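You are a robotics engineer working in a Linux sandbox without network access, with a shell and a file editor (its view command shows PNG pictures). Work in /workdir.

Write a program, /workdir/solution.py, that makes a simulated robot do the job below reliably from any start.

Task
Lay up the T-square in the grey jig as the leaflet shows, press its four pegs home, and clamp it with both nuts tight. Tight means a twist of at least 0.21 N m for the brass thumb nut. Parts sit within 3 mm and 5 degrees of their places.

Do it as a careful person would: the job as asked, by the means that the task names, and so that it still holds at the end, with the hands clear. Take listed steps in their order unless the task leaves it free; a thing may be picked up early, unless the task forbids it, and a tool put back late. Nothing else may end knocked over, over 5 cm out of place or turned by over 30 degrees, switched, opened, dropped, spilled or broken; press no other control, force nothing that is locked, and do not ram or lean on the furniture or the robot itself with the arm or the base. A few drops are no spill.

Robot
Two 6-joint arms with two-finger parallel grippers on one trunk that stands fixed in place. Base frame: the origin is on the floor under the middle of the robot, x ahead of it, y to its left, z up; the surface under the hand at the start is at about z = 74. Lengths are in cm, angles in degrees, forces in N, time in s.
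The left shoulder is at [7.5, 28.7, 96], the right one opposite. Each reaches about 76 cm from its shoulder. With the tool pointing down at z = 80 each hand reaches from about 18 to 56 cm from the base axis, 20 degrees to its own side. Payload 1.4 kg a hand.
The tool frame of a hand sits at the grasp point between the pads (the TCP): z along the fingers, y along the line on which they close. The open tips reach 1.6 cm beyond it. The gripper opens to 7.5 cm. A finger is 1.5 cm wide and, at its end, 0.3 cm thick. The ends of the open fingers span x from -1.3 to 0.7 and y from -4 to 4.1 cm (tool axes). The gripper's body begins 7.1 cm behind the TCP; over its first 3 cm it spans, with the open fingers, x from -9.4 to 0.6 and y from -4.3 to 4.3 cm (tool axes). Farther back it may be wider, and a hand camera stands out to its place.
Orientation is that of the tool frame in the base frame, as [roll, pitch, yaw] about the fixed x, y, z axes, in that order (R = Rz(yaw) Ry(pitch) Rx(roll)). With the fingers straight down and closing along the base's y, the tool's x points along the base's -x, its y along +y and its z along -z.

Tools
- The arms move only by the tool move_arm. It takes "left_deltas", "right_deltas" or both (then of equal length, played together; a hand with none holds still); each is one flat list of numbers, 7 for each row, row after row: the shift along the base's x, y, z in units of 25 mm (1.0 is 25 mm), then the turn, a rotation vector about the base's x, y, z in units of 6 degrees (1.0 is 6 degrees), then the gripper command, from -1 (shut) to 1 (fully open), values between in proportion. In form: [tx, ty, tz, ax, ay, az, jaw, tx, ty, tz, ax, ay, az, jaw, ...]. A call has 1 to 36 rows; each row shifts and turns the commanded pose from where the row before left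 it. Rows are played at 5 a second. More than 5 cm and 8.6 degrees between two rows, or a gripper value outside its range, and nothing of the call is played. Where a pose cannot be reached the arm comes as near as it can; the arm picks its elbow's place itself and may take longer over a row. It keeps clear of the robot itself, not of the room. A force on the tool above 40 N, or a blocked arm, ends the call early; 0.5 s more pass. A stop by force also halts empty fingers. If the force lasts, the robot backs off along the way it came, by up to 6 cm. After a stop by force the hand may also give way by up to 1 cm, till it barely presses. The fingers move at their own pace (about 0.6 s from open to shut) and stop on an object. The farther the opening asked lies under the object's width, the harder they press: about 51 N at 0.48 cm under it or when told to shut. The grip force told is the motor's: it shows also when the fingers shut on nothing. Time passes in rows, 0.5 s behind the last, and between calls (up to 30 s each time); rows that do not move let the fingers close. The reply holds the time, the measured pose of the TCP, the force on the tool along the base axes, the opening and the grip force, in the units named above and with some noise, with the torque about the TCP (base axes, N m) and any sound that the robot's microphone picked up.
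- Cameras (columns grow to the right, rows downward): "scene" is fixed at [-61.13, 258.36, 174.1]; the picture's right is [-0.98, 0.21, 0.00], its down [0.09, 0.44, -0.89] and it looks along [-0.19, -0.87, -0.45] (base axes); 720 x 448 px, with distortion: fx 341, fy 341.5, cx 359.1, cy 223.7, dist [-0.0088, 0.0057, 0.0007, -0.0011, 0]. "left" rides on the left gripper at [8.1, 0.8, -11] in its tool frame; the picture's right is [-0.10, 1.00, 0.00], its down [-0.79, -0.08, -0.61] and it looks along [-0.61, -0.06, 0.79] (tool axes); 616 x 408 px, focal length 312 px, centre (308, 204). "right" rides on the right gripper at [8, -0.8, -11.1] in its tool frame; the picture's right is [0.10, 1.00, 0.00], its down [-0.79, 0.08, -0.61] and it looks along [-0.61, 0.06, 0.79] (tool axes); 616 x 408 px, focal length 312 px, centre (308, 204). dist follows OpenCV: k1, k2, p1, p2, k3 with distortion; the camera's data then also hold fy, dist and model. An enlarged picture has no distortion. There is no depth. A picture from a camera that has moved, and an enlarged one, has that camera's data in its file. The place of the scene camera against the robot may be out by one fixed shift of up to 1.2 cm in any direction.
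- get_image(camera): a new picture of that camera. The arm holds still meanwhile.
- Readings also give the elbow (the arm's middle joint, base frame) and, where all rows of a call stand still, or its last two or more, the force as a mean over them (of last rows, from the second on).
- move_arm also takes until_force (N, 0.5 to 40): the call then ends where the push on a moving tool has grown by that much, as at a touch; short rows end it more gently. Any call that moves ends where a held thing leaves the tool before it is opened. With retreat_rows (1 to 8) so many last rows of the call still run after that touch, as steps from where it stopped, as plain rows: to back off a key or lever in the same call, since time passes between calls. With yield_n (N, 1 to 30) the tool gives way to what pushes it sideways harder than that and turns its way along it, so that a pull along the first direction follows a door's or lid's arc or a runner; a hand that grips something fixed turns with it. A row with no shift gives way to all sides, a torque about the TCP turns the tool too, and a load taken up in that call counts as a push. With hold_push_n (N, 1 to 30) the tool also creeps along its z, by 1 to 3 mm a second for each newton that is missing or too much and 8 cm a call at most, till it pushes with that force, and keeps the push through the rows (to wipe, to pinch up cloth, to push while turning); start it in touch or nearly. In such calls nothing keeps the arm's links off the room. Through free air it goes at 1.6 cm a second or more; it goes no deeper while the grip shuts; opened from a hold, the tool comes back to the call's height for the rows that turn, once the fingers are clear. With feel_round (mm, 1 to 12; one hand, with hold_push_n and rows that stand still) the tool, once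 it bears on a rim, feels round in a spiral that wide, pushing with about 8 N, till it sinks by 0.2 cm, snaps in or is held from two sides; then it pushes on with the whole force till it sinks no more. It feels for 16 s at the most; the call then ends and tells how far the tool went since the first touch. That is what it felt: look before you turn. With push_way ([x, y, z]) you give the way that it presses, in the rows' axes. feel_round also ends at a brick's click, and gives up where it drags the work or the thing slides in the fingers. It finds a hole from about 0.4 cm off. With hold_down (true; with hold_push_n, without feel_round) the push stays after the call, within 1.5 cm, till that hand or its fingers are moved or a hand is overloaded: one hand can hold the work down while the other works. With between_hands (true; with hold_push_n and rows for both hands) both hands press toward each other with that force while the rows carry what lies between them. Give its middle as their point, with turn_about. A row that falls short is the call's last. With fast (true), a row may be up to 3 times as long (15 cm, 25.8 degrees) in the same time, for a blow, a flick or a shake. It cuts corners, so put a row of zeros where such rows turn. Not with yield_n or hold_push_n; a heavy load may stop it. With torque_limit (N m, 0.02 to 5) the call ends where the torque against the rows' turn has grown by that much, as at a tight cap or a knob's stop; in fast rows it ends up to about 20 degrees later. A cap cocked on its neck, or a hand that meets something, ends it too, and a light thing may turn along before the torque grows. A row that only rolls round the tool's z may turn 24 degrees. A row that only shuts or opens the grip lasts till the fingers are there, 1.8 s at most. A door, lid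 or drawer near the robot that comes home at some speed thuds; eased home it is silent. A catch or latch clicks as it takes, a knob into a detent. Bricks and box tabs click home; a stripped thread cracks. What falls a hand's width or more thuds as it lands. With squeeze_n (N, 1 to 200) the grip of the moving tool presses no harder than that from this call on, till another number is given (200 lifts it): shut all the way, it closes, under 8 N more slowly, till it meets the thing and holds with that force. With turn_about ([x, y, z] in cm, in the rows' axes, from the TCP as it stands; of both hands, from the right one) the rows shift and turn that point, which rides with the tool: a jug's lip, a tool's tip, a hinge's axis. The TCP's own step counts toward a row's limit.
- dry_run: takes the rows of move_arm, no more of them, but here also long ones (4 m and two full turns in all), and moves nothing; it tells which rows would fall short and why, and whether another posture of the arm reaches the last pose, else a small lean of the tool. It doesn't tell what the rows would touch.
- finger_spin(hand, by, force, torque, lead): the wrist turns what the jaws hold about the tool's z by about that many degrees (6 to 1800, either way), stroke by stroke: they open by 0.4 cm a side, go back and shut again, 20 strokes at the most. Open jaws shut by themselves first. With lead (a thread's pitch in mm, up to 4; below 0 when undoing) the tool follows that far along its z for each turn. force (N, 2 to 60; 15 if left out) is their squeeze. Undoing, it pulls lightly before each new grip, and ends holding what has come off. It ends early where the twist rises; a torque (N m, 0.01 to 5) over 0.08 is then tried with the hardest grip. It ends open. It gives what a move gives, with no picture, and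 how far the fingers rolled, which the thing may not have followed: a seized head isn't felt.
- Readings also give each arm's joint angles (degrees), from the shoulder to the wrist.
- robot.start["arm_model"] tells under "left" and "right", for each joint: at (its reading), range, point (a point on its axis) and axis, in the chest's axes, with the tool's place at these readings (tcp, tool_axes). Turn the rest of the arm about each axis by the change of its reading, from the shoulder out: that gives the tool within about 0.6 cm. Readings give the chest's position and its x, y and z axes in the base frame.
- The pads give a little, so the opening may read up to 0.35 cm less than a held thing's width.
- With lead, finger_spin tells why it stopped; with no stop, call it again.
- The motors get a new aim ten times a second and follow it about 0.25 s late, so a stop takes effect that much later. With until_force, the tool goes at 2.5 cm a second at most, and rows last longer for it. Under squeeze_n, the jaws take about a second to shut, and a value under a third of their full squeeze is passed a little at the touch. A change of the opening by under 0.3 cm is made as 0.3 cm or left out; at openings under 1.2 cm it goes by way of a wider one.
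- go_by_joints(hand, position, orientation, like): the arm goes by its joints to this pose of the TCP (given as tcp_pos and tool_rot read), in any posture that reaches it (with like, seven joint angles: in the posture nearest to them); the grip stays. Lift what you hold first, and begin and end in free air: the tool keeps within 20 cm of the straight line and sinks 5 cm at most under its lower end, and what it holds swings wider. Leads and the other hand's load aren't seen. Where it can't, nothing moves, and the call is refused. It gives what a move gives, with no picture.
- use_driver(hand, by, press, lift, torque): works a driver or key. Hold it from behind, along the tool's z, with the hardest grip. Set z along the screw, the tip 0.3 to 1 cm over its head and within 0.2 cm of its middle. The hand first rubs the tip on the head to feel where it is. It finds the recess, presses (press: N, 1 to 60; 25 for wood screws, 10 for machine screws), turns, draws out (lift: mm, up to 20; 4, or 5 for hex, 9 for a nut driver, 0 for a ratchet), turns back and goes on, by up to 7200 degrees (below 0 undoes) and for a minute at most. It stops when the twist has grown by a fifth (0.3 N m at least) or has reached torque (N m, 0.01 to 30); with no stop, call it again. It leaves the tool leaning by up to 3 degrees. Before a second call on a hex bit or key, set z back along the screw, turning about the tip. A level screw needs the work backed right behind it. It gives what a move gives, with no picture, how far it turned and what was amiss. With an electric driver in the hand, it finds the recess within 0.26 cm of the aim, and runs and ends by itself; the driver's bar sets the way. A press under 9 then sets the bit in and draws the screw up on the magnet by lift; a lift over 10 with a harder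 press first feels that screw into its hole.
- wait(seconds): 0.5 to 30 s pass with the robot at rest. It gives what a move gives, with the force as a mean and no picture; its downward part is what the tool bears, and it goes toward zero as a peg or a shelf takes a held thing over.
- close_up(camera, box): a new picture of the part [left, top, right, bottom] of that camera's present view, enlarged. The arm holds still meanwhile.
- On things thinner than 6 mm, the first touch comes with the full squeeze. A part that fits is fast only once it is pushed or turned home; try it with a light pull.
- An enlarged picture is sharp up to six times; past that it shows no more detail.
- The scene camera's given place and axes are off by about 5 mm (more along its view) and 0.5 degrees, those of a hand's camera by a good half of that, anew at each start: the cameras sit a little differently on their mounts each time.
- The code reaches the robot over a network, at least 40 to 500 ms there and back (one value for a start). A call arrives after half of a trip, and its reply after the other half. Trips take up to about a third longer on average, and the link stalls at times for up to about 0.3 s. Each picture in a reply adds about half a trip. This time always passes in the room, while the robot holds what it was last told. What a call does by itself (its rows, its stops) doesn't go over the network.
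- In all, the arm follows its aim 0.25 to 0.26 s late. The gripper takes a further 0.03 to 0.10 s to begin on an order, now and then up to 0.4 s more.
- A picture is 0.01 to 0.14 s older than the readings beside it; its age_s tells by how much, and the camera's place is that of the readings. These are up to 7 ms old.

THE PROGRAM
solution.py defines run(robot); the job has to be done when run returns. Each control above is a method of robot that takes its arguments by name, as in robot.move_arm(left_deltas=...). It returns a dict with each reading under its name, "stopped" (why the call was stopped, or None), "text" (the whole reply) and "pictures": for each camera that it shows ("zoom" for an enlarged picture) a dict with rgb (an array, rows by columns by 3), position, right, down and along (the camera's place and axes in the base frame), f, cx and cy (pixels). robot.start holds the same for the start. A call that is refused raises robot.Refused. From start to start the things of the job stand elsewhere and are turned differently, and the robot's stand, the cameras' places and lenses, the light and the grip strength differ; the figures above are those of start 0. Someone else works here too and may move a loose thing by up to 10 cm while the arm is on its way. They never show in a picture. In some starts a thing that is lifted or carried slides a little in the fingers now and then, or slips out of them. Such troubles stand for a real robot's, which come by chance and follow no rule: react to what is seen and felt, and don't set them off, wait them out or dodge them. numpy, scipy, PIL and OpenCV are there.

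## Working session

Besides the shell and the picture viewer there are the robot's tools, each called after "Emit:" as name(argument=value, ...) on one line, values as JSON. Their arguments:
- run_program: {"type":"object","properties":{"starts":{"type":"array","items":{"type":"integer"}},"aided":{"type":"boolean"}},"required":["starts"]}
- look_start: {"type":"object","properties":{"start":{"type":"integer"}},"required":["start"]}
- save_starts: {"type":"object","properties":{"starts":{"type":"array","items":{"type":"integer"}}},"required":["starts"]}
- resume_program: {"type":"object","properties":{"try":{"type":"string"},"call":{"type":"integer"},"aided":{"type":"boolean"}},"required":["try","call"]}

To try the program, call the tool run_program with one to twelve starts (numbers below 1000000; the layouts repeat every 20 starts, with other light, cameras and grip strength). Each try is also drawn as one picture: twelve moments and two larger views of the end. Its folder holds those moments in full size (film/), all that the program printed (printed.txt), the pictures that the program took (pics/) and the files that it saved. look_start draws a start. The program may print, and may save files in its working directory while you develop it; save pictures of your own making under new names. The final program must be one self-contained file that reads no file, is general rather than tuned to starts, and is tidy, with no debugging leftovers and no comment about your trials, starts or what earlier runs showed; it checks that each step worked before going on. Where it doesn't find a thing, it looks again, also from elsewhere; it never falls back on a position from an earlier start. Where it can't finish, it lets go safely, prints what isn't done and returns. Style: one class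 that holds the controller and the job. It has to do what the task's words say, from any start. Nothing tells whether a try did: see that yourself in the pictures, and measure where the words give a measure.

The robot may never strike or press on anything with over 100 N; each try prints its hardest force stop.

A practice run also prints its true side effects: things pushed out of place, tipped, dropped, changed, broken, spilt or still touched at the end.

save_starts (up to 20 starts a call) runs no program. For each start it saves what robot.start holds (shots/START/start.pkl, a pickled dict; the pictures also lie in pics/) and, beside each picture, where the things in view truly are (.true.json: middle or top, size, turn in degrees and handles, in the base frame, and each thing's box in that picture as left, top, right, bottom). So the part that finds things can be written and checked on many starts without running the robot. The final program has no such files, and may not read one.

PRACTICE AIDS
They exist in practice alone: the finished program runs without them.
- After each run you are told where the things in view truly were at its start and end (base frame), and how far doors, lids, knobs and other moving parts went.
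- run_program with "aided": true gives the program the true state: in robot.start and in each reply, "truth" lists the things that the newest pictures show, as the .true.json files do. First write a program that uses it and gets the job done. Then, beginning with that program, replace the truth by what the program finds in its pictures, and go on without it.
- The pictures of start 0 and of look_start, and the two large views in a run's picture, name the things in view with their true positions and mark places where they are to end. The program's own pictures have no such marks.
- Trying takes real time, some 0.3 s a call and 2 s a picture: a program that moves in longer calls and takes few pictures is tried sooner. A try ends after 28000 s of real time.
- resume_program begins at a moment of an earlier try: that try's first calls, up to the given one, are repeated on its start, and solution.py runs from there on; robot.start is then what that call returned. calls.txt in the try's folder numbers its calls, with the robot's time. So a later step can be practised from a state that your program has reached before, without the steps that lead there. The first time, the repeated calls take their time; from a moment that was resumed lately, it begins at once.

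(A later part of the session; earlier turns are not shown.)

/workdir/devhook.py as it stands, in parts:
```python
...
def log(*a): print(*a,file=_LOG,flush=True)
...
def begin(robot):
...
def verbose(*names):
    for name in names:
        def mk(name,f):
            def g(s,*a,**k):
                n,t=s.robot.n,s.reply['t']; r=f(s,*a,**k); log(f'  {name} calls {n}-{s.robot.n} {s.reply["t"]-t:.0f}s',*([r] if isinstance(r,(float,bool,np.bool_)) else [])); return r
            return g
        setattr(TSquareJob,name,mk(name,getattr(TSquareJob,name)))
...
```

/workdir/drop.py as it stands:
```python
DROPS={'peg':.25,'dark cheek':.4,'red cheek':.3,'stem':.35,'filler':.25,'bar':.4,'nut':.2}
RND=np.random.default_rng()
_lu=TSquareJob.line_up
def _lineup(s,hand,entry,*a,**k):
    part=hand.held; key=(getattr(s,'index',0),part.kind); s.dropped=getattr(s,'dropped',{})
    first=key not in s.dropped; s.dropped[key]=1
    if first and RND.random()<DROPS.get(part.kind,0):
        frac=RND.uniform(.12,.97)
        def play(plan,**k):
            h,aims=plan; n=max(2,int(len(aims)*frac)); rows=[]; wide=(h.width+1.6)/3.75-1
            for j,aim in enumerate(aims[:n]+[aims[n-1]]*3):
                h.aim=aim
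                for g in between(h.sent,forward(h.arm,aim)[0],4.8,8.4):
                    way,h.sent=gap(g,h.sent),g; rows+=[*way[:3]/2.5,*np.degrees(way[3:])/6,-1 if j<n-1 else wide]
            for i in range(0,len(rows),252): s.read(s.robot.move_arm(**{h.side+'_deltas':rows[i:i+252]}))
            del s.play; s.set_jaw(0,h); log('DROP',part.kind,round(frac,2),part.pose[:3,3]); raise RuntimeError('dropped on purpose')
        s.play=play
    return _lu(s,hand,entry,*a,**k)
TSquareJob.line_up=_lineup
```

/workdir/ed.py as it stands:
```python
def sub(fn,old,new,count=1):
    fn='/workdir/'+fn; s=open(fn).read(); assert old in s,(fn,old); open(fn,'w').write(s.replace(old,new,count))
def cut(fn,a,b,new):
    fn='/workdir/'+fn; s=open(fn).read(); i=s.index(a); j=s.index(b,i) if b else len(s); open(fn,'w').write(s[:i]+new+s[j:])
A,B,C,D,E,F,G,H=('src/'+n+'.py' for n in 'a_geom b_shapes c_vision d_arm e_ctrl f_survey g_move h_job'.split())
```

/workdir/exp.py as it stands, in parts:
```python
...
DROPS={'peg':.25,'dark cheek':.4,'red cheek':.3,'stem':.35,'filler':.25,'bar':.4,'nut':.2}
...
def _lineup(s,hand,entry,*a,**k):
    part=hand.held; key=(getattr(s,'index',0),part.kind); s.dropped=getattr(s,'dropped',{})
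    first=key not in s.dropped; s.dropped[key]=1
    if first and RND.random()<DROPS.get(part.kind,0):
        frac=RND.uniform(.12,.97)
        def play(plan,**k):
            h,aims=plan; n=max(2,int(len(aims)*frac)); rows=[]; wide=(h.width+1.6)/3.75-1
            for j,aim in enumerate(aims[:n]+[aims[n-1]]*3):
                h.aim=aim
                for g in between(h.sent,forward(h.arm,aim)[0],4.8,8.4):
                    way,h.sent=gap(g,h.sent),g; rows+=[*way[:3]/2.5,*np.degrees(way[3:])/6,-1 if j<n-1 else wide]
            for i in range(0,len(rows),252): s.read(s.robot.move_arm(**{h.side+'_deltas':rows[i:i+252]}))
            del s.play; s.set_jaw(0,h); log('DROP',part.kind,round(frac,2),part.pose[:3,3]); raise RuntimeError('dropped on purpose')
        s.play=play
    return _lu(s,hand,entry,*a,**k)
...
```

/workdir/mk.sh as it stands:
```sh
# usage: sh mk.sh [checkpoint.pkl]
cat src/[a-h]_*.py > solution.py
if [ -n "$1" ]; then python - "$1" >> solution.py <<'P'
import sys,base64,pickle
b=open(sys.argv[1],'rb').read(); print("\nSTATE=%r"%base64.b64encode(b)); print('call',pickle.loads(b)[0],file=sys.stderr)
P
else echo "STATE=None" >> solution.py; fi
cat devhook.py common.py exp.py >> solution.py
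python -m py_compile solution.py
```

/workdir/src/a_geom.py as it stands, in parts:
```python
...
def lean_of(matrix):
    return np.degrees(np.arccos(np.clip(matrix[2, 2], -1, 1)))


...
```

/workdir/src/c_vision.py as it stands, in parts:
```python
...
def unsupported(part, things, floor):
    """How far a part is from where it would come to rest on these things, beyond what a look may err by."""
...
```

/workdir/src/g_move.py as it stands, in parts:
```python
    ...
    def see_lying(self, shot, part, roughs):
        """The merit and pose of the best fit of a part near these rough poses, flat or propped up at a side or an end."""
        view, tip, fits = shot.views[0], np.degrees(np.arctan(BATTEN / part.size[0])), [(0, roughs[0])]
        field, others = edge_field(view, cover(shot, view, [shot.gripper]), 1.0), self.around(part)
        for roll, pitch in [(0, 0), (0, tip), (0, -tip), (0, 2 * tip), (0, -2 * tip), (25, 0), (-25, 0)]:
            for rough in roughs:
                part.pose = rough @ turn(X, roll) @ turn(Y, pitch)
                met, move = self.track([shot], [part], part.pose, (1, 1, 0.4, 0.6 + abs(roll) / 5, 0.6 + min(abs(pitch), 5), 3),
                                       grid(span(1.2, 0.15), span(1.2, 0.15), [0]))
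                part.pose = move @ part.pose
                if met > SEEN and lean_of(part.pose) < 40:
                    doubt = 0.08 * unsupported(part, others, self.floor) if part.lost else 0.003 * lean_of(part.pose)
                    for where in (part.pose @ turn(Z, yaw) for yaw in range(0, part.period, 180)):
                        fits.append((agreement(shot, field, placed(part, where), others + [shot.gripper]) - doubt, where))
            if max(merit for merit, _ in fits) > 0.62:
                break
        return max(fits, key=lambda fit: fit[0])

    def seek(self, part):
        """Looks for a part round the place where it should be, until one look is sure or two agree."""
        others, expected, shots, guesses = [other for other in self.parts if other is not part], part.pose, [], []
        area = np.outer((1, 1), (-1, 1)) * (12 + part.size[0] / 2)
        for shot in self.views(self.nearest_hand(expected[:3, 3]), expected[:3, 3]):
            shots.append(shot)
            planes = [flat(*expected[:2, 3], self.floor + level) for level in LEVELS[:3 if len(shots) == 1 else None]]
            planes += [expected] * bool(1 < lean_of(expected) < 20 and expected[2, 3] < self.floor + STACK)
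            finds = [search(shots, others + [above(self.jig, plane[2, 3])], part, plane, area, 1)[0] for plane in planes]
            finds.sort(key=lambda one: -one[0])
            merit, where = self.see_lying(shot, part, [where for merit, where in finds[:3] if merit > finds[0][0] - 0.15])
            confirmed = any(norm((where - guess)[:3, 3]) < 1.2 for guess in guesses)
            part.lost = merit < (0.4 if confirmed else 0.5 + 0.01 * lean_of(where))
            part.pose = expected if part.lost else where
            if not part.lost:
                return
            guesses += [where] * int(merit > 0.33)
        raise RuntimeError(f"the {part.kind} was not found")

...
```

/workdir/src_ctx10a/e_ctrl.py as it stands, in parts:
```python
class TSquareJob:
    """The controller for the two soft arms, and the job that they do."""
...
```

```bash
cd /workdir; python - <<'E'
from ed import *
sub(G,'''0.08 * unsupported(part''','''0.05 * unsupported(part''')
sub(G,'''            part.lost = merit < (0.4 if confirmed else 0.5 + 0.01 * lean_of(where))
            part.pose = expected if part.lost else where
            if not part.lost:
                return
            guesses += [where] * int(merit > 0.33)
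        raise RuntimeError''','''            if merit > (0.4 if confirmed else 0.5 + 0.01 * lean_of(where)):
                part.pose, part.lost = where, False
                return
            part.pose = expected
            guesses += [where] * int(merit > 0.33)
        part.lost = True
        raise RuntimeError''')
E
cat > exp_strip_tail.py <<'E'
STOP=99
DROPS.update({'dark cheek':.5,'red cheek':.8,'stem':.6,'filler':.6,'bar':.8,'nut':.6})
_steps=TSquareJob.steps
TSquareJob.steps=lambda s:[x for x in _steps(s) if 'peg' not in x[0]][:11]
TSquareJob.return_jig=lambda s:None
verbose('drag')
def run(robot):
    s=begin(robot)
    try: s.run()
    except SystemExit: pass
    log('## END',s.robot.n,s.reply['t'],time.process_time())
E
sed -i 's/frac=RND.uniform(.12,.97)/frac=RND.uniform(.2,.55 if part.kind=="dark cheek" else .97)/' drop.py
cat logs.py drop.py exp_strip_tail.py > exp.py; sh mk.sh
```

```text
(no output)
```

Emit:
run_program(starts=[130,131,132,133,134,135,136,137,138,139,140,141])

```text
start 130: the program ran to its end; ended at 1077 s after 648 calls; force stops 0; side effects: ts jig was pushed out of place; picture: runs/061_start130/film.png
truly, at the start (base frame, cm): dark head cheek middle [54.5, 24.0, 76.3], turned -90.0 degrees; long stem middle [70.9, -6.5, 76.0], turned -90.0 degrees; red head cheek middle [54.5, 32.0, 76.1], turned -90.0 degrees; clamping bar middle [57.5, 16.2, 76.4], turned -90.0 degrees; filler block middle [67.5, -29.0, 76.0], turned -90.0 degrees; filler block middle [67.5, -37.0, 76.0], turned -90.0 degrees; brass thumb nut middle [49.5, -29.0, 75.6], turned -90.0 degrees; brass thumb nut middle [49.5, -37.0, 75.6], turned -90.0 degrees; birch peg middle [58.0, -27.5, 76.3], turned -90.0 degrees; birch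 peg middle [58.0, -32.0, 76.3], turned -90.0 degrees; birch peg middle [58.0, -36.5, 76.3], turned -90.0 degrees; birch peg middle [58.0, -41.0, 76.3], turned -90.0 degrees; squaring jig middle [54.3, -6.5, 78.4], turned -90.0 degrees; square board middle [58.5, -5.0, 74.9], turned -90.0 degrees
truly, at the end (base frame, cm): dark head cheek middle [47.7, 4.9, 78.0], turned -99.0 degrees; long stem middle [45.9, -7.1, 78.7], turned -99.0 degrees; red head cheek middle [47.7, 4.8, 79.2], turned -99.0 degrees; clamping bar middle [47.6, 4.8, 80.2], turned 81.0 degrees; filler block middle [52.4, 4.1, 78.7], turned -99.0 degrees; filler block middle [43.0, 5.6, 78.7], turned -99.0 degrees; brass thumb nut middle [57.4, 3.3, 82.2], turned -72.0 degrees; brass thumb nut middle [38.0, 6.4, 82.2], turned -152.0 degrees; birch peg middle [58.0, -27.5, 76.3], turned -90.0 degrees; birch peg middle [58.0, -32.0, 76.3], turned -90.0 degrees; birch peg middle [58.0, -41.0, 76.3], turned -90.0 degrees; squaring jig middle [45.9, -6.5, 78.4], turned -99.0 degrees; square board middle [58.5, -5.0, 74.9], turned -90.0 degrees
While trying to lay the far filler: dropped on purpose.
While trying to lay the red cheek: dropped on purpose.
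While trying to lay the red cheek: no hand can take the red cheek to its place.
While trying to lay the red cheek: no hand can take the red cheek to its place.
While trying to lay the bar: dropped on purpose.
While trying to set the near nut on: dropped on purpose.
The T-square is laid up, pegged and clamped.

start 131: the program ran to its end; ended at 837 s after 447 calls; force stops 0; side effects: ts jig was pushed out of place; picture: runs/061_start131/film.png
truly, at the start (base frame, cm): dark head cheek middle [54.5, 24.0, 76.3], turned -90.0 degrees; long stem middle [70.9, -6.5, 76.0], turned -90.0 degrees; red head cheek middle [54.5, 32.0, 76.1], turned -90.0 degrees; clamping bar middle [57.5, 16.2, 76.4], turned -90.0 degrees; filler block middle [67.5, -29.0, 76.0], turned -90.0 degrees; filler block middle [67.5, -37.0, 76.0], turned -90.0 degrees; brass thumb nut middle [49.5, -29.0, 75.6], turned -90.0 degrees; brass thumb nut middle [49.5, -37.0, 75.6], turned -90.0 degrees; birch peg middle [58.0, -27.5, 76.3], turned -90.0 degrees; birch peg middle [58.0, -32.0, 76.3], turned -90.0 degrees; birch peg middle [58.0, -36.5, 76.3], turned -90.0 degrees; birch peg middle [58.0, -41.0, 76.3], turned -90.0 degrees; squaring jig middle [54.3, -6.5, 78.4], turned -90.0 degrees; square board middle [58.5, -5.0, 74.9], turned -90.0 degrees
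truly, at the end (base frame, cm): dark head cheek middle [47.7, 4.7, 78.0], turned -99.0 degrees; long stem middle [45.7, -7.2, 78.7], turned -100.0 degrees; red head cheek middle [50.0, 7.7, 78.6], turned -99.0 degrees; clamping bar middle [57.5, 16.2, 76.4], turned -90.0 degrees; filler block middle [52.4, 4.0, 78.7], turned -99.0 degrees; filler block middle [42.9, 5.5, 78.7], turned -100.0 degrees; brass thumb nut middle [49.5, -29.0, 75.6], turned -90.0 degrees; brass thumb nut middle [49.5, -37.0, 75.6], turned -90.0 degrees; birch peg middle [58.0, -27.5, 76.3], turned -90.0 degrees; birch peg middle [58.0, -32.0, 76.3], turned -90.0 degrees; squaring jig middle [45.8, -6.6, 78.4], turned -99.0 degrees; square board middle [58.5, -5.0, 74.9], turned -90.0 degrees
While trying to lay the dark cheek: dropped on purpose.
While trying to lay the near filler: dropped on purpose.
While trying to lay the red cheek: dropped on purpose.
While trying to lay the red cheek: the red cheek was not found.
While trying to lay the red cheek: the red cheek was not found.
While trying to lay the red cheek: the red cheek was not found.
While trying to lay the red cheek: the red cheek was not found.
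While trying to lay the red cheek: the red cheek was not found.
While trying to lay the red cheek: the red cheek was not found.
While trying to lay the red cheek: the red cheek was not found.
Not done: lay the red cheek; lay the bar; set the far nut on; set the near nut on.

start 132: the program ran to its end; ended at 782 s after 536 calls; force stops 0; side effects: ts jig was pushed out of place; picture: runs/061_start132/film.png
truly, at the start (base frame, cm): dark head cheek middle [54.5, 24.0, 76.3], turned -90.0 degrees; long stem middle [70.9, -6.5, 76.0], turned -90.0 degrees; red head cheek middle [54.5, 32.0, 76.1], turned -90.0 degrees; clamping bar middle [57.5, 16.2, 76.4], turned -90.0 degrees; filler block middle [67.5, -29.0, 76.0], turned -90.0 degrees; filler block middle [67.5, -37.0, 76.0], turned -90.0 degrees; brass thumb nut middle [49.5, -29.0, 75.6], turned -90.0 degrees; brass thumb nut middle [49.5, -37.0, 75.6], turned -90.0 degrees; birch peg middle [58.0, -27.5, 76.3], turned -90.0 degrees; birch peg middle [58.0, -32.0, 76.3], turned -90.0 degrees; birch peg middle [58.0, -36.5, 76.3], turned -90.0 degrees; birch peg middle [58.0, -41.0, 76.3], turned -90.0 degrees; squaring jig middle [54.3, -6.5, 78.4], turned -90.0 degrees; square board middle [58.5, -5.0, 74.9], turned -90.0 degrees
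truly, at the end (base frame, cm): dark head cheek middle [47.4, 4.6, 78.0], turned -99.0 degrees; long stem middle [45.5, -7.3, 78.7], turned -99.0 degrees; red head cheek middle [47.4, 4.6, 79.3], turned -99.0 degrees; clamping bar middle [47.3, 4.7, 80.2], turned -99.0 degrees; filler block middle [52.1, 3.8, 78.7], turned -99.0 degrees; filler block middle [42.8, 5.4, 78.7], turned -100.0 degrees; brass thumb nut middle [57.0, 3.0, 81.5], turned 157.0 degrees; brass thumb nut middle [49.5, -37.0, 75.6], turned -90.0 degrees; birch peg middle [58.0, -27.5, 76.3], turned -90.0 degrees; birch peg middle [58.0, -32.0, 76.3], turned -90.0 degrees; squaring jig middle [45.6, -6.7, 78.4], turned -99.0 degrees; square board middle [58.5, -5.0, 74.9], turned -90.0 degrees
While trying to lay the dark cheek: dropped on purpose.
While trying to lay the red cheek: dropped on purpose.
While trying to set the far nut on: dropped on purpose.
While trying to set the far nut on: the nut is not in its place.
While trying to set the far nut on: the nut was not found.
While trying to set the far nut on: the nut was not found.
While trying to set the far nut on: the nut was not found.
While trying to set the far nut on: the nut was not found.
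While trying to set the far nut on: the nut was not found.
While trying to set the far nut on: the nut was not found.
Not done: set the far nut on; set the near nut on.

start 133: the program ran to its end; ended at 795 s after 537 calls; force stops 0; side effects: ts jig was pushed out of place; picture: runs/061_start133/film.png
truly, at the start (base frame, cm): dark head cheek middle [54.5, 24.0, 76.3], turned -90.0 degrees; long stem middle [70.9, -6.5, 76.0], turned -90.0 degrees; red head cheek middle [54.5, 32.0, 76.1], turned -90.0 degrees; clamping bar middle [57.5, 16.2, 76.4], turned -90.0 degrees; filler block middle [67.5, -37.0, 76.0], turned -90.0 degrees; brass thumb nut middle [49.5, -29.0, 75.6], turned -90.0 degrees; brass thumb nut middle [49.5, -37.0, 75.6], turned -90.0 degrees; birch peg middle [58.0, -27.5, 76.3], turned -90.0 degrees; birch peg middle [58.0, -32.0, 76.3], turned -90.0 degrees; birch peg middle [58.0, -36.5, 76.3], turned -90.0 degrees; birch peg middle [58.0, -41.0, 76.3], turned -90.0 degrees; squaring jig middle [54.3, -6.5, 78.4], turned -90.0 degrees; square board middle [58.5, -5.0, 74.9], turned -90.0 degrees
truly, at the end (base frame, cm): dark head cheek middle [47.4, 5.0, 78.0], turned -99.0 degrees; long stem middle [45.5, -6.9, 78.7], turned -99.0 degrees; red head cheek middle [47.4, 5.0, 79.2], turned -99.0 degrees; clamping bar middle [47.3, 5.1, 80.3], turned -99.0 degrees; filler block middle [52.1, 4.2, 78.7], turned -99.0 degrees; filler block middle [42.8, 5.8, 78.7], turned -98.0 degrees; brass thumb nut middle [57.1, 3.5, 82.2], turned -59.0 degrees; brass thumb nut middle [37.7, 6.6, 82.2], turned -16.0 degrees; birch peg middle [58.0, -27.5, 76.3], turned -90.0 degrees; birch peg middle [58.0,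 -32.0, 76.3], turned -90.0 degrees; squaring jig middle [45.6, -6.3, 78.4], turned -99.0 degrees; square board middle [58.5, -5.0, 74.9], turned -90.0 degrees
While trying to lay the dark cheek: dropped on purpose.
While trying to lay the stem: dropped on purpose.
While trying to lay the near filler: the filler does not lie flat in its place.
While trying to lay the bar: dropped on purpose.
The T-square is laid up, pegged and clamped.

start 134: the program ran to its end; ended at 668 s after 379 calls; force stops 0; side effects: ts jig was pushed out of place; picture: runs/061_start134/film.png
truly, at the start (base frame, cm): dark head cheek middle [54.5, 24.0, 76.3], turned -90.0 degrees; long stem middle [70.9, -6.5, 76.0], turned -90.0 degrees; red head cheek middle [54.5, 32.0, 76.1], turned -90.0 degrees; clamping bar middle [57.5, 16.2, 76.4], turned -90.0 degrees; filler block middle [67.5, -37.0, 76.0], turned -90.0 degrees; brass thumb nut middle [49.5, -29.0, 75.6], turned -90.0 degrees; brass thumb nut middle [49.5, -37.0, 75.6], turned -90.0 degrees; birch peg middle [58.0, -27.5, 76.3], turned -90.0 degrees; birch peg middle [58.0, -32.0, 76.3], turned -90.0 degrees; birch peg middle [58.0, -36.5, 76.3], turned -90.0 degrees; birch peg middle [58.0, -41.0, 76.3], turned -90.0 degrees; squaring jig middle [54.3, -6.5, 78.4], turned -90.0 degrees; square board middle [58.5, -5.0, 74.9], turned -90.0 degrees
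truly, at the end (base frame, cm): dark head cheek middle [47.8, 4.6, 78.0], turned -99.0 degrees; long stem middle [45.8, -7.3, 78.7], turned -99.0 degrees; red head cheek middle [49.4, 5.0, 79.6], turned -95.0 degrees; clamping bar middle [57.5, 16.2, 76.4], turned -90.0 degrees; filler block middle [52.5, 3.8, 78.7], turned -99.0 degrees; filler block middle [43.0, 5.4, 78.7], turned -100.0 degrees; brass thumb nut middle [49.5, -29.0, 75.6], turned -90.0 degrees; brass thumb nut middle [49.5, -37.0, 75.6], turned -90.0 degrees; birch peg middle [58.0, -27.5, 76.3], turned -90.0 degrees; birch peg middle [58.0, -32.0, 76.3], turned -90.0 degrees; birch peg middle [58.0, -36.5, 76.3], turned -90.0 degrees; squaring jig middle [45.9, -6.7, 78.4], turned -99.0 degrees; square board middle [58.5, -5.0, 74.9], turned -90.0 degrees
While trying to lay the dark cheek: dropped on purpose.
While trying to lay the red cheek: dropped on purpose.
While trying to lay the red cheek: the red cheek was not found.
While trying to lay the red cheek: the red cheek was not found.
While trying to lay the red cheek: the red cheek was not found.
While trying to lay the red cheek: the red cheek was not found.
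While trying to lay the red cheek: the red cheek was not found.
While trying to lay the red cheek: the red cheek was not found.
While trying to lay the red cheek: the red cheek was not found.
Not done: lay the red cheek; lay the bar; set the far nut on; set the near nut on.

start 135: the program ran to its end; ended at 729 s after 243 calls; force stops 0; side effects: ts jig was pushed out of place; picture: runs/061_start135/film.png
truly, at the start (base frame, cm): dark head cheek middle [54.5, 24.0, 76.3], turned -90.0 degrees; long stem middle [70.9, -6.5, 76.0], turned -90.0 degrees; red head cheek middle [54.5, 32.0, 76.1], turned -90.0 degrees; clamping bar middle [57.5, 16.2, 76.4], turned -90.0 degrees; filler block middle [67.5, -29.0, 76.0], turned -90.0 degrees; filler block middle [67.5, -37.0, 76.0], turned -90.0 degrees; brass thumb nut middle [49.5, -29.0, 75.6], turned -90.0 degrees; brass thumb nut middle [49.5, -37.0, 75.6], turned -90.0 degrees; birch peg middle [58.0, -27.5, 76.3], turned -90.0 degrees; birch peg middle [58.0, -32.0, 76.3], turned -90.0 degrees; birch peg middle [58.0, -36.5, 76.3], turned -90.0 degrees; birch peg middle [58.0, -41.0, 76.3], turned -90.0 degrees; squaring jig middle [54.3, -6.5, 78.4], turned -90.0 degrees; square board middle [58.5, -5.0, 74.9], turned -90.0 degrees
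truly, at the end (base frame, cm): dark head cheek middle [47.5, 5.1, 78.0], turned -100.0 degrees; long stem middle [69.6, -4.9, 75.7], turned -122.0 degrees; red head cheek middle [54.5, 32.0, 76.1], turned -90.0 degrees; clamping bar middle [57.5, 16.2, 76.4], turned -90.0 degrees; filler block middle [67.5, -29.0, 76.0], turned -90.0 degrees; filler block middle [67.5, -37.0, 76.0], turned -90.0 degrees; brass thumb nut middle [49.5, -29.0, 75.6], turned -90.0 degrees; brass thumb nut middle [49.5, -37.0, 75.6], turned -90.0 degrees; birch peg middle [58.0, -27.5, 76.3], turned -90.0 degrees; birch peg middle [58.0, -32.0, 76.3], turned -90.0 degrees; birch peg middle [58.0, -41.0, 76.3], turned -90.0 degrees; squaring jig middle [45.6, -6.3, 78.4], turned -99.0 degrees; square board middle [58.5, -5.0, 74.9], turned -90.0 degrees
While trying to lay the dark cheek: the dark cheek stands on the edge of its place.
While trying to lay the stem: dropped on purpose.
While trying to lay the stem: the stem was not found.
While trying to lay the stem: the stem was not found.
While trying to lay the stem: the stem was not found.
While trying to lay the stem: the stem was not found.
While trying to lay the stem: the stem was not found.
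While trying to lay the stem: the stem was not found.
While trying to lay the stem: the stem was not found.
Not done: lay the stem; push the stem to its stop; lay the far filler; lay the near filler; lay the red cheek; lay the bar; set the far nut on; set the near nut on.

start 136: the program ran to its end; ended at 689 s after 417 calls; force stops 0; side effects: ts jig was pushed out of place; picture: runs/061_start136/film.png
truly, at the start (base frame, cm): dark head cheek middle [54.5, 24.0, 76.3], turned -90.0 degrees; long stem middle [70.9, -6.5, 76.0], turned -90.0 degrees; red head cheek middle [54.5, 32.0, 76.1], turned -90.0 degrees; clamping bar middle [57.5, 16.2, 76.4], turned -90.0 degrees; filler block middle [67.5, -29.0, 76.0], turned -90.0 degrees; filler block middle [67.5, -37.0, 76.0], turned -90.0 degrees; brass thumb nut middle [49.5, -29.0, 75.6], turned -90.0 degrees; brass thumb nut middle [49.5, -37.0, 75.6], turned -90.0 degrees; birch peg middle [58.0, -27.5, 76.3], turned -90.0 degrees; birch peg middle [58.0, -32.0, 76.3], turned -90.0 degrees; birch peg middle [58.0, -36.5, 76.3], turned -90.0 degrees; birch peg middle [58.0, -41.0, 76.3], turned -90.0 degrees; squaring jig middle [54.3, -6.5, 78.4], turned -90.0 degrees; square board middle [58.5, -5.0, 74.9], turned -90.0 degrees
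truly, at the end (base frame, cm): dark head cheek middle [47.9, 4.6, 78.0], turned -99.0 degrees; long stem middle [46.0, -7.4, 78.7], turned -99.0 degrees; red head cheek middle [54.5, 32.0, 76.1], turned -90.0 degrees; clamping bar middle [57.5, 16.2, 76.4], turned -90.0 degrees; filler block middle [52.7, 3.8, 78.7], turned -99.0 degrees; filler block middle [58.2, -9.1, 76.5], turned -99.0 degrees; brass thumb nut middle [49.5, -29.0, 75.6], turned -90.0 degrees; brass thumb nut middle [49.5, -37.0, 75.6], turned -90.0 degrees; birch peg middle [58.0, -32.0, 76.3], turned -90.0 degrees; birch peg middle [58.0, -36.5, 76.3], turned -90.0 degrees; birch peg middle [58.0, -41.0, 76.3], turned -90.0 degrees; squaring jig middle [46.1, -6.8, 78.4], turned -99.0 degrees; square board middle [58.5, -5.0, 74.9], turned -90.0 degrees
While trying to lay the stem: dropped on purpose.
While trying to lay the stem: the right hand cannot get to [54.8 -6.4 79. ].
While trying to lay the far filler: dropped on purpose.
While trying to lay the far filler: the filler is not where it was.
While trying to lay the near filler: dropped on purpose.
While trying to lay the near filler: the filler is not where it was.
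While trying to lay the near filler: a move ended early: a row fell short.
While trying to lay the near filler: a move ended early: a row fell short.
While trying to lay the near filler: a move ended early: a row fell short.
While trying to lay the near filler: a move ended early: a row fell short.
While trying to lay the near filler: a move ended early: a row fell short.
While trying to lay the near filler: a move ended early: a row fell short.
Not done: lay the near filler; lay the red cheek; lay the bar; set the far nut on; set the near nut on.

start 137: the program ran to its end; ended at 1091 s after 721 calls; force stops 0; side effects: ts jig was pushed out of place; picture: runs/061_start137/film.png
truly, at the start (base frame, cm): dark head cheek middle [54.5, 24.0, 76.3], turned -90.0 degrees; long stem middle [70.9, -6.5, 76.0], turned -90.0 degrees; red head cheek middle [54.5, 32.0, 76.1], turned -90.0 degrees; clamping bar middle [57.5, 16.2, 76.4], turned -90.0 degrees; filler block middle [67.5, -29.0, 76.0], turned -90.0 degrees; filler block middle [67.5, -37.0, 76.0], turned -90.0 degrees; brass thumb nut middle [49.5, -29.0, 75.6], turned -90.0 degrees; brass thumb nut middle [49.5, -37.0, 75.6], turned -90.0 degrees; birch peg middle [58.0, -32.0, 76.3], turned -90.0 degrees; birch peg middle [58.0, -36.5, 76.3], turned -90.0 degrees; birch peg middle [58.0, -41.0, 76.3], turned -90.0 degrees; squaring jig middle [54.3, -6.5, 78.4], turned -90.0 degrees; square board middle [58.5, -5.0, 74.9], turned -90.0 degrees
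truly, at the end (base frame, cm): dark head cheek middle [47.8, 4.9, 78.0], turned -99.0 degrees; long stem middle [45.9, -7.1, 78.7], turned -100.0 degrees; red head cheek middle [47.8, 4.8, 79.2], turned -99.0 degrees; clamping bar middle [47.8, 4.9, 80.2], turned 81.0 degrees; filler block middle [52.5, 4.0, 78.7], turned -99.0 degrees; filler block middle [43.1, 5.6, 78.7], turned -101.0 degrees; brass thumb nut middle [57.5, 3.2, 82.2], turned -66.0 degrees; brass thumb nut middle [48.9, -24.5, 76.3], turned -54.0 degrees; birch peg middle [58.0, -27.5, 76.3], turned -90.0 degrees; birch peg middle [58.0, -36.5, 76.3], turned -90.0 degrees; birch peg middle [58.0, -41.0, 76.3], turned -90.0 degrees; squaring jig middle [45.9, -6.5, 78.4], turned -99.0 degrees; square board middle [58.5, -5.0, 74.9], turned -90.0 degrees
While trying to lay the dark cheek: dropped on purpose.
While trying to lay the stem: dropped on purpose.
While trying to lay the far filler: dropped on purpose.
While trying to lay the near filler: dropped on purpose.
While trying to lay the red cheek: dropped on purpose.
While trying to lay the bar: dropped on purpose.
While trying to set the far nut on: dropped on purpose.
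While trying to set the near nut on: dropped on purpose.
While trying to set the near nut on: the nut was not found.
While trying to set the near nut on: the nut was not found.
While trying to set the near nut on: the nut was not found.
While trying to set the near nut on: the nut was not found.
While trying to set the near nut on: the nut was not found.
While trying to set the near nut on: the nut was not found.
While trying to set the near nut on: the nut was not found.
Not done: set the near nut on.

start 138: the program ran to its end; ended at 751 s after 263 calls; force stops 0; side effects: ts jig was pushed out of place; picture: runs/061_start138/film.png
truly, at the start (base frame, cm): dark head cheek middle [54.5, 24.0, 76.3], turned -90.0 degrees; long stem middle [70.9, -6.5, 76.0], turned -90.0 degrees; red head cheek middle [54.5, 32.0, 76.1], turned -90.0 degrees; clamping bar middle [57.5, 16.2, 76.4], turned -90.0 degrees; filler block middle [67.5, -29.0, 76.0], turned -90.0 degrees; filler block middle [67.5, -37.0, 76.0], turned -90.0 degrees; brass thumb nut middle [49.5, -29.0, 75.6], turned -90.0 degrees; brass thumb nut middle [49.5, -37.0, 75.6], turned -90.0 degrees; birch peg middle [58.0, -36.5, 76.3], turned -90.0 degrees; birch peg middle [58.0, -41.0, 76.3], turned -90.0 degrees; squaring jig middle [54.3, -6.5, 78.4], turned -90.0 degrees; square board middle [58.5, -5.0, 74.9], turned -90.0 degrees
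truly, at the end (base frame, cm): dark head cheek middle [47.7, 4.9, 78.0], turned -99.0 degrees; long stem middle [58.1, -6.9, 76.3], turned -99.0 degrees; red head cheek middle [54.5, 32.0, 76.1], turned -90.0 degrees; clamping bar middle [57.5, 16.2, 76.4], turned -90.0 degrees; filler block middle [67.5, -29.0, 76.0], turned -90.0 degrees; filler block middle [67.5, -37.0, 76.0], turned -90.0 degrees; brass thumb nut middle [49.5, -29.0, 75.6], turned -90.0 degrees; brass thumb nut middle [49.5, -37.0, 75.6], turned -90.0 degrees; birch peg middle [58.0, -27.5, 76.3], turned -90.0 degrees; birch peg middle [58.0, -32.0, 76.3], turned -90.0 degrees; birch peg middle [58.0, -36.5, 76.3], turned -90.0 degrees; birch peg middle [58.0, -41.0, 76.3], turned -90.0 degrees; squaring jig middle [45.8, -6.4, 78.4], turned -99.0 degrees; square board middle [58.5, -5.0, 74.9], turned -90.0 degrees
While trying to lay the dark cheek: dropped on purpose.
While trying to lay the stem: dropped on purpose.
While trying to lay the stem: the stem was not found.
While trying to lay the stem: the stem was not found.
While trying to lay the stem: the stem was not found.
While trying to lay the stem: the stem was not found.
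While trying to lay the stem: the stem was not found.
While trying to lay the stem: the stem was not found.
While trying to lay the stem: the stem was not found.
Not done: lay the stem; push the stem to its stop; lay the far filler; lay the near filler; lay the red cheek; lay the bar; set the far nut on; set the near nut on.

start 139: the program ran to its end; ended at 1001 s after 646 calls; force stops 0; side effects: ts jig was pushed out of place; picture: runs/061_start139/film.png
truly, at the start (base frame, cm): dark head cheek middle [54.5, 24.0, 76.3], turned -90.0 degrees; long stem middle [70.9, -6.5, 76.0], turned -90.0 degrees; red head cheek middle [54.5, 32.0, 76.1], turned -90.0 degrees; clamping bar middle [57.5, 16.2, 76.4], turned -90.0 degrees; filler block middle [67.5, -29.0, 76.0], turned -90.0 degrees; filler block middle [67.5, -37.0, 76.0], turned -90.0 degrees; brass thumb nut middle [49.5, -29.0, 75.6], turned -90.0 degrees; brass thumb nut middle [49.5, -37.0, 75.6], turned -90.0 degrees; birch peg middle [58.0, -32.0, 76.3], turned -90.0 degrees; birch peg middle [58.0, -36.5, 76.3], turned -90.0 degrees; birch peg middle [58.0, -41.0, 76.3], turned -90.0 degrees; squaring jig middle [54.3, -6.5, 78.4], turned -90.0 degrees; square board middle [58.5, -5.0, 74.9], turned -90.0 degrees
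truly, at the end (base frame, cm): dark head cheek middle [47.9, 4.8, 78.0], turned -100.0 degrees; long stem middle [45.9, -7.1, 78.7], turned -100.0 degrees; red head cheek middle [47.9, 4.8, 79.3], turned -100.0 degrees; clamping bar middle [47.8, 4.7, 80.2], turned 80.0 degrees; filler block middle [52.6, 3.9, 78.7], turned -100.0 degrees; filler block middle [43.2, 5.6, 78.7], turned -100.0 degrees; brass thumb nut middle [57.5, 3.1, 82.2], turned -48.0 degrees; brass thumb nut middle [45.5, -4.3, 79.7], turned 20.0 degrees; birch peg middle [58.0, -27.5, 76.3], turned -90.0 degrees; birch peg middle [58.0, -32.0, 76.3], turned -90.0 degrees; birch peg middle [58.0, -36.5, 76.3], turned -90.0 degrees; birch peg middle [58.0, -41.0, 76.3], turned -90.0 degrees; squaring jig middle [45.9, -6.5, 78.4], turned -100.0 degrees; square board middle [58.5, -5.0, 74.9], turned -90.0 degrees
While trying to lay the dark cheek: dropped on purpose.
While trying to lay the stem: dropped on purpose.
While trying to lay the red cheek: dropped on purpose.
While trying to lay the bar: dropped on purpose.
While trying to set the far nut on: dropped on purpose.
While trying to set the near nut on: dropped on purpose.
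While trying to set the near nut on: the nut was not found.
While trying to set the near nut on: the nut was not found.
While trying to set the near nut on: the nut was not found.
While trying to set the near nut on: the nut was not found.
While trying to set the near nut on: the nut was not found.
While trying to set the near nut on: the nut was not found.
While trying to set the near nut on: the nut was not found.
Not done: set the near nut on.

start 140: the program ran to its end; ended at 677 s after 390 calls; force stops 0; side effects: ts jig was pushed out of place; picture: runs/061_start140/film.png
truly, at the start (base frame, cm): dark head cheek middle [54.5, 24.0, 76.3], turned -90.0 degrees; long stem middle [70.9, -6.5, 76.0], turned -90.0 degrees; red head cheek middle [54.5, 32.0, 76.1], turned -90.0 degrees; clamping bar middle [57.5, 16.2, 76.4], turned -90.0 degrees; filler block middle [67.5, -29.0, 76.0], turned -90.0 degrees; filler block middle [67.5, -37.0, 76.0], turned -90.0 degrees; brass thumb nut middle [49.5, -29.0, 75.6], turned -90.0 degrees; brass thumb nut middle [49.5, -37.0, 75.6], turned -90.0 degrees; birch peg middle [58.0, -27.5, 76.3], turned -90.0 degrees; birch peg middle [58.0, -32.0, 76.3], turned -90.0 degrees; birch peg middle [58.0, -36.5, 76.3], turned -90.0 degrees; birch peg middle [58.0, -41.0, 76.3], turned -90.0 degrees; squaring jig middle [54.3, -6.5, 78.4], turned -90.0 degrees; square board middle [58.5, -5.0, 74.9], turned -90.0 degrees
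truly, at the end (base frame, cm): dark head cheek middle [47.7, 4.7, 78.0], turned -99.0 degrees; long stem middle [45.6, -7.2, 78.7], turned -98.0 degrees; red head cheek middle [54.5, 32.0, 76.1], turned -90.0 degrees; clamping bar middle [57.5, 16.2, 76.4], turned -90.0 degrees; filler block middle [60.8, -5.0, 75.1], turned -100.0 degrees; filler block middle [67.5, -37.0, 76.0], turned -90.0 degrees; brass thumb nut middle [49.5, -29.0, 75.6], turned -90.0 degrees; brass thumb nut middle [49.5, -37.0, 75.6], turned -90.0 degrees; birch peg middle [58.0, -27.5, 76.3], turned -90.0 degrees; birch peg middle [58.0, -32.0, 76.3], turned -90.0 degrees; squaring jig middle [45.9, -6.6, 78.4], turned -99.0 degrees; square board middle [58.5, -5.0, 74.9], turned -90.0 degrees
While trying to lay the dark cheek: dropped on purpose.
While trying to lay the stem: dropped on purpose.
While trying to lay the far filler: dropped on purpose.
While trying to lay the far filler: the filler is not where it was.
While trying to lay the far filler: the filler is not where it was.
While trying to lay the far filler: the filler is not where it was.
While trying to lay the far filler: the filler is not where it was.
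While trying to lay the far filler: the filler is not where it was.
While trying to lay the far filler: the filler is not where it was.
While trying to lay the far filler: the filler is not where it was.
Not done: lay the far filler; lay the near filler; lay the red cheek; lay the bar; set the far nut on; set the near nut on.

start 141: the program ran to its end; ended at 1124 s after 658 calls; force stops 0; side effects: ts jig was pushed out of place; picture: runs/061_start141/film.png
truly, at the start (base frame, cm): dark head cheek middle [54.5, 24.0, 76.3], turned -90.0 degrees; long stem middle [70.9, -6.5, 76.0], turned -90.0 degrees; red head cheek middle [54.5, 32.0, 76.1], turned -90.0 degrees; clamping bar middle [57.5, 16.2, 76.4], turned -90.0 degrees; filler block middle [67.5, -37.0, 76.0], turned -90.0 degrees; brass thumb nut middle [49.5, -29.0, 75.6], turned -90.0 degrees; brass thumb nut middle [49.5, -37.0, 75.6], turned -90.0 degrees; birch peg middle [58.0, -27.5, 76.3], turned -90.0 degrees; birch peg middle [58.0, -32.0, 76.3], turned -90.0 degrees; birch peg middle [58.0, -36.5, 76.3], turned -90.0 degrees; birch peg middle [58.0, -41.0, 76.3], turned -90.0 degrees; squaring jig middle [54.3, -6.5, 78.4], turned -90.0 degrees; square board middle [58.5, -5.0, 74.9], turned -90.0 degrees
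truly, at the end (base frame, cm): dark head cheek middle [47.8, 4.6, 78.0], turned -100.0 degrees; long stem middle [45.9, -7.3, 78.7], turned -100.0 degrees; red head cheek middle [47.8, 4.6, 79.3], turned -100.0 degrees; clamping bar middle [47.8, 4.6, 80.2], turned -100.0 degrees; filler block middle [52.6, 3.8, 78.7], turned -100.0 degrees; filler block middle [43.1, 5.4, 78.7], turned -100.0 degrees; brass thumb nut middle [57.5, 2.9, 81.5], turned -3.0 degrees; brass thumb nut middle [49.5, -37.0, 75.6], turned -90.0 degrees; birch peg middle [58.0, -27.5, 76.3], turned -90.0 degrees; birch peg middle [58.0, -32.0, 76.3], turned -90.0 degrees; squaring jig middle [45.9, -6.7, 78.4], turned -100.0 degrees; square board middle [58.5, -5.0, 74.9], turned -90.0 degrees
While trying to lay the dark cheek: dropped on purpose.
While trying to lay the stem: dropped on purpose.
While trying to lay the stem: the stem was not found.
While trying to lay the far filler: dropped on purpose.
While trying to lay the bar: dropped on purpose.
While trying to set the far nut on: dropped on purpose.
While trying to set the far nut on: the nut is not in its place.
While trying to set the far nut on: the nut was not found.
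While trying to set the far nut on: the nut was not found.
While trying to set the far nut on: the nut was not found.
While trying to set the far nut on: the nut was not found.
While trying to set the far nut on: the nut was not found.
While trying to set the far nut on: the nut was not found.
Not done: set the far nut on; set the near nut on.
```

```bash
cd /workdir; for s in 130 131 132 134 135 136 137 138 139 140 141; do echo "=== $s"; grep "DROP\|MISHAP\|lying\|  seek\|drag\|grip\|reach" runs/061_start$s/log.txt | awk -v s=$s '/DROP/{if(!(s==130&&done)){buf=""}; if(s==130&&/red/){done=1}} {buf=buf"\n"$0} END{print buf}' | grep -v "on purpose" | head -n 13 | cut -c1-130; done
```

```text
=== 130

DROP red cheek 0.84 [48.49  6.16 83.08]
   lying 306 red cheek 0.6 [50.4  11.01 75.14] 170.2 [-0.   -1.15]
  seek red cheek [48.49  6.16 83.12] -8.9 -> [50.4  11.01 75.14] 170.2 1.1
  grip red cheek -0.04 left [2.2  0.   0.04] 6 at [50.4  11.01 75.14] -10
  grip red cheek -0.15 right [-3.8   0.    0.04] 30 at [49.21 11.21 75.14] -10
  grip red cheek -0.35 left [3.   0.   0.04] 10 at [51.58 10.81 75.14] -10
  grip red cheek -0.3 right [2.2  0.   0.04] 38 at [47.44 11.52 75.14] -10
  grip red cheek -0.32 left [-3.    0.    0.04] 2 at [53.35 10.5  75.14] -10
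  grip red cheek -0.11 right [-3.    0.    0.04] 22 at [44.48 12.03 75.14] -10
  grip red cheek -0.09 left [-3.8   0.    0.04] 6 at [56.31  9.99 75.14] -10
  drag calls 306-312 21s
   lying 315 red cheek 0.62 [49.62 11.11 75.06] 170.2 [ 0.12 -0.97]
=== 131

DROP red cheek 0.85 [47.72  4.41 83.76]
   lying 357 red cheek 0.0 [60.69 18.56 76.  ] 0.0 [0. 0.]
   lying 360 red cheek 0.58 [49.61  7.36 78.95] 170.5 [0.22 0.64]
  seek red cheek [47.74  4.41 83.79] -9.9 -> [49.61  7.36 78.95] 170.5 0.7
  grip red cheek -0.18 right [-3.    0.    0.04] 22 at [49.61  7.36 78.95] -9
  grip red cheek 0.71 left [-3.    0.    0.04] 18 at [54.5  10.84 78.95] -9
  grip red cheek 0.71 left [-3.8   0.    0.04] 2 at [50.6  13.28 78.95] -9
  grip red cheek 0.71 left [-3.8   0.    0.04] 2 at [46.13 12.24 78.95] -9
  drag calls 360-366 25s
   lying 369 red cheek 0.0 [71.65 10.59 76.9 ] 79.2 [0. 0.]
   lying 372 red cheek 0.47 [49.41  8.36 78.02] 171.0 [26.39  0.18]
   lying 375 red cheek 0.12 [49.8   6.96 77.94] 170.8 [ 0.02 -1.52]
=== 132

DROP nut 0.4 [ 56.15 -21.05  79.37]
   lying 412 nut 0.62 [ 55.14 -27.83  75.73] 10.0 [-0.01 -0.  ]
  seek nut [ 56.16 -21.09  79.4 ] 9.5 -> [ 55.14 -27.83  75.73] 10.0 0.0
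  grip nut 0.88 right [-0.3  0.   0.5] 38 at [ 55.14 -27.83  75.73] 10
!! MISHAP 462 RuntimeError('the nut is not in its place') ['lay']
   lying 469 nut 0.0 [63.21 16.09 76.9 ] 0.0 [0. 0.]
   lying 472 nut 0.0 [52.86  6.94 79.3 ] 0.0 [0. 0.]
   lying 475 nut 0.2 [71.25 -9.18 78.51] 0.0 [ 0.   32.37]
!! MISHAP 475 RuntimeError('the nut was not found') ['lay', 'fetch', 'make_ready', '_seek', 'seek']
   lying 480 nut 0.0 [64.86 16.09 75.1 ] 0.0 [0. 0.]
   lying 483 nut 0.24 [53.51  5.69 77.88] 0.0 [25.78 -0.  ]
   lying 486 nut 0.2 [71.25 -8.83 78.48] -0.0 [ 0.01 32.02]
=== 134

DROP red cheek 0.94 [48.61  3.07 83.8 ]
   lying 301 red cheek 0.0 [58.72 21.74 75.1 ] 64.1 [0. 0.]
   lying 304 red cheek 0.09 [50.26  6.93 78.33] 170.3 [22.74  0.63]
   lying 307 red cheek 0.08 [45.56 -4.28 77.84] 80.8 [29.57 -1.38]
!! MISHAP 307 RuntimeError('the red cheek was not found') ['lay', 'fetch', 'make_ready', '_seek', 'seek']
   lying 312 red cheek 0.25 [35.92 -6.94 75.72] 80.0 [15.5   0.32]
   lying 315 red cheek 0.25 [44.42  6.24 78.62] 168.9 [-31.34  -1.1 ]
   lying 318 red cheek 0.17 [45.95 -3.55 78.32] 79.5 [-0.18  4.68]
!! MISHAP 318 RuntimeError('the red cheek was not found') ['lay', 'fetch', 'make_ready', '_seek', 'seek']
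   lying 323 red cheek 0.0 [32.92 -9.61 76.9 ] 79.2 [0. 0.]
   lying 326 red cheek 0.0 [50.92  6.44 78.  ] 171.5 [0. 0.]
   lying 329 red cheek 0.17 [45.3  -4.16 78.1 ] 81.2 [32.33 -1.57]
=== 135

DROP stem 0.29 [70.77 -2.2  85.01]
   lying 165 stem 0.0 [75.23 16.28 75.1 ] -109.3 [0. 0.]
   lying 168 stem 0.26 [72.2  -1.38 74.03] 59.1 [1.64 0.14]
   lying 171 stem 0.35 [70.56 -0.77 75.12] 59.7 [17.45 -0.45]
!! MISHAP 171 RuntimeError('the stem was not found') ['lay_stem', '_seek', 'seek']
   lying 176 stem 0.38 [69.75 -1.9  75.89] 60.0 [19.23 -0.4 ]
   lying 179 stem 0.28 [77.17 -4.89 74.83] -91.9 [-16.64  -0.67]
   lying 182 stem 0.36 [70.68 -0.65 75.06] 60.4 [19.07 -0.33]
!! MISHAP 182 RuntimeError('the stem was not found') ['lay_stem', '_seek', 'seek']
   lying 187 stem 0.0 [75.23 16.13 75.1 ] -109.3 [0. 0.]
   lying 190 stem 0.42 [70.71 -1.74 75.01] 60.2 [16.65 -0.41]
   lying 193 stem 0.36 [70.35 -1.18 75.37] 59.6 [16.29 -0.17]
=== 136

DROP filler 0.68 [54.39 -6.62 81.11]
   lying 372 filler 0.0 [ 56.62 -12.47  76.9 ] 20.1 [0. 0.]
   lying 375 filler 0.73 [51.97  2.52 79.11] -8.6 [0.04 0.34]
  seek filler [54.37 -6.62 81.03] -8.2 -> [51.97  2.52 79.11] -8.6 0.3
  grip filler 0.16 left [-0.2   0.    0.04] 22 at [51.97  2.52 79.11] -9
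!! MISHAP 384 RuntimeError('the filler is not where it was') ['lay_filler', 'lay', 'fetch', 'g', 'pick', 'see_loose']
   [reach] 388 right hand out of reach, approached as far as the arm can row 17 (row 17: the arm would meet the other arm; short b
!! MISHAP 389 RuntimeError('a move ended early: a row fell short') ['lay_filler', 'see_stem', 'route', 'play']
   [reach] 391 left hand out of reach, approached as far as the arm can row 3 (row 3: the arm would meet the other arm; short by 0
   [reach] 396 right hand out of reach, approached as far as the arm can row 5 (row 5: the arm would meet the other arm; short by 
!! MISHAP 397 RuntimeError('a move ended early: a row fell short') ['lay_filler', 'see_stem', 'route', 'play']
   [reach] 400 right hand out of reach, approached as far as the arm can row 1 (row 1: the arm would meet the other arm; short by 
=== 137

DROP nut 0.42 [ 49.06 -19.64  79.71]
   lying 643 nut 0.0 [ 47.63 -24.71  76.  ] 29.6 [0. 0.]
   lying 646 nut 0.04 [ 48.09 -23.76  75.08] 0.1 [ 0.03 33.59]
   lying 649 nut 0.0 [ 47.33 -23.06  76.9 ] 0.0 [0. 0.]
!! MISHAP 649 RuntimeError('the nut was not found') ['lay', 'fetch', 'make_ready', '_seek', 'seek']
   lying 654 nut 0.0 [ 47.78 -24.86  76.  ] 29.6 [0. 0.]
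   lying 657 nut 0.05 [ 48.06 -23.79  75.09] -0.0 [-0.02 33.51]
   lying 660 nut 0.0 [ 48.23 -23.81  75.1 ] 0.0 [0. 0.]
!! MISHAP 660 RuntimeError('the nut was not found') ['lay', 'fetch', 'make_ready', '_seek', 'seek']
   lying 665 nut 0.0 [ 48.23 -24.86  75.1 ] 29.6 [0. 0.]
   lying 668 nut 0.0 [ 48.23 -23.81  75.1 ] 0.0 [0. 0.]
   lying 671 nut 0.32 [ 48.85 -24.73  75.51] 29.9 [ -0.14 -31.27]
=== 138

DROP stem 0.64 [56.82 -6.85 84.11]
   lying 173 stem 0.52 [60.3  -6.31 75.47] 73.5 [15.55  0.34]
   lying 176 stem 0.45 [60.15 -6.52 75.97] 74.0 [15.9   0.28]
  seek stem [56.79 -6.81 84.08] 72.8 -> [60.15 -6.52 75.97] 74.0 15.9
  grip stem -0.09 right [-13.     0.     0.05] 38 at [60.15 -6.52 75.97] 74
  grip stem -0.09 right [-13.     0.     0.05] 38 at [60.15 -6.52 75.97] 74
  grip stem -0.34 right [-13.     0.     0.05] 38 at [60.49 -5.36 75.97] 74
  grip stem -0.13 right [-13.     0.     0.05] 38 at [59.82 -7.67 75.97] 74
  grip stem -0.41 right [-13.     0.     0.05] 38 at [60.74 -7.56 75.97] 74
  grip stem -0.53 right [-13.     0.     0.05] 38 at [61.31 -6.85 75.97] 74
  grip stem -0.5 right [-13.     0.     0.05] 38 at [61.2  -5.93 75.97] 74
  grip stem -0.43 right [-13.     0.     0.05] 38 at [60.98 -3.63 75.97] 74
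=== 139

DROP nut 0.82 [42.65  0.78 83.22]
   lying 568 nut 0.0 [33.1  -6.81 76.9 ] 29.6 [0. 0.]
   lying 571 nut 0.0 [44.5   2.94 78.  ] 29.6 [0. 0.]
   lying 574 nut 0.0 [43.9  -1.71 78.  ] 29.6 [0. 0.]
!! MISHAP 574 RuntimeError('the nut was not found') ['lay', 'fetch', 'make_ready', '_seek', 'seek']
   lying 579 nut 0.0 [33.1  -7.56 76.9 ] 29.6 [0. 0.]
   lying 582 nut 0.0 [44.35  3.24 79.3 ] 29.6 [0. 0.]
   lying 585 nut 0.26 [45.68  2.74 77.92] 29.6 [23.94  0.05]
!! MISHAP 585 RuntimeError('the nut was not found') ['lay', 'fetch', 'make_ready', '_seek', 'seek']
   lying 590 nut 0.0 [34.45 -0.06 76.  ] 29.6 [0. 0.]
   lying 593 nut 0.0 [44.35  3.09 79.3 ] 29.6 [0. 0.]
   lying 596 nut 0.68 [38.22  6.29 79.27] 29.5 [-25.93  -0.05]
=== 140

DROP filler 0.72 [58.38 -2.78 83.21]
   lying 244 filler 0.41 [60.77 -5.17 75.  ] 169.8 [-0.05 -0.02]
   lying 247 filler 0.42 [60.71 -5.05 75.16] 169.6 [-0.01 -0.01]
  seek filler [58.38 -2.79 83.16] -7.6 -> [60.71 -5.05 75.16] 169.6 0.0
  grip filler 0.64 right [-0.9   0.    0.04] 34 at [60.71 -5.05 75.16] -10
!! MISHAP 254 RuntimeError('the filler is not where it was') ['lay_filler', 'lay', 'fetch', 'g', 'pick', 'see_loose']
   lying 264 filler 0.45 [60.78 -5.12 75.11] 170.5 [-0.1  -0.02]
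   lying 267 filler 0.35 [60.79 -5.02 75.13] 169.5 [ 0.   -0.01]
   lying 270 filler 0.57 [60.69 -5.29 75.19] 170.3 [-0.2  -0.56]
  seek filler [60.65 -5.21 75.13] -10.9 -> [60.69 -5.29 75.19] 170.3 0.6
  grip filler 0.64 right [-0.9   0.    0.04] 34 at [60.69 -5.29 75.19] -10
!! MISHAP 277 RuntimeError('the filler is not where it was') ['lay_filler', 'lay', 'fetch', 'g', 'pick', 'see_loose']
=== 141

DROP nut 0.51 [ 56.82 -17.05  80.27]
   lying 506 nut 0.6 [ 58.21 -17.63  74.85] 0.0 [-0.02  0.02]
  seek nut [ 56.83 -17.03  80.33] 10.5 -> [ 58.21 -17.63  74.85] 0.0 0.0
  grip nut 0.69 right [-0.3  0.   0.5] 34 at [ 58.21 -17.63  74.85] 0
!! MISHAP 584 RuntimeError('the nut is not in its place') ['lay']
   lying 591 nut 0.0 [63.55 15.84 75.1 ] 0.0 [0. 0.]
   lying 594 nut 0.0 [64.3  15.84 74.2 ] 0.0 [0. 0.]
   lying 597 nut 0.0 [49.6  14.79 74.2 ] 29.6 [0. 0.]
!! MISHAP 597 RuntimeError('the nut was not found') ['lay', 'fetch', 'make_ready', '_seek', 'seek']
   lying 602 nut 0.0 [62.8  15.84 76.  ] 0.0 [0. 0.]
   lying 605 nut 0.0 [70.15  2.49 74.2 ] 29.6 [0. 0.]
   lying 608 nut 0.0 [63.55 15.39 75.1 ] 19.8 [0. 0.]
```

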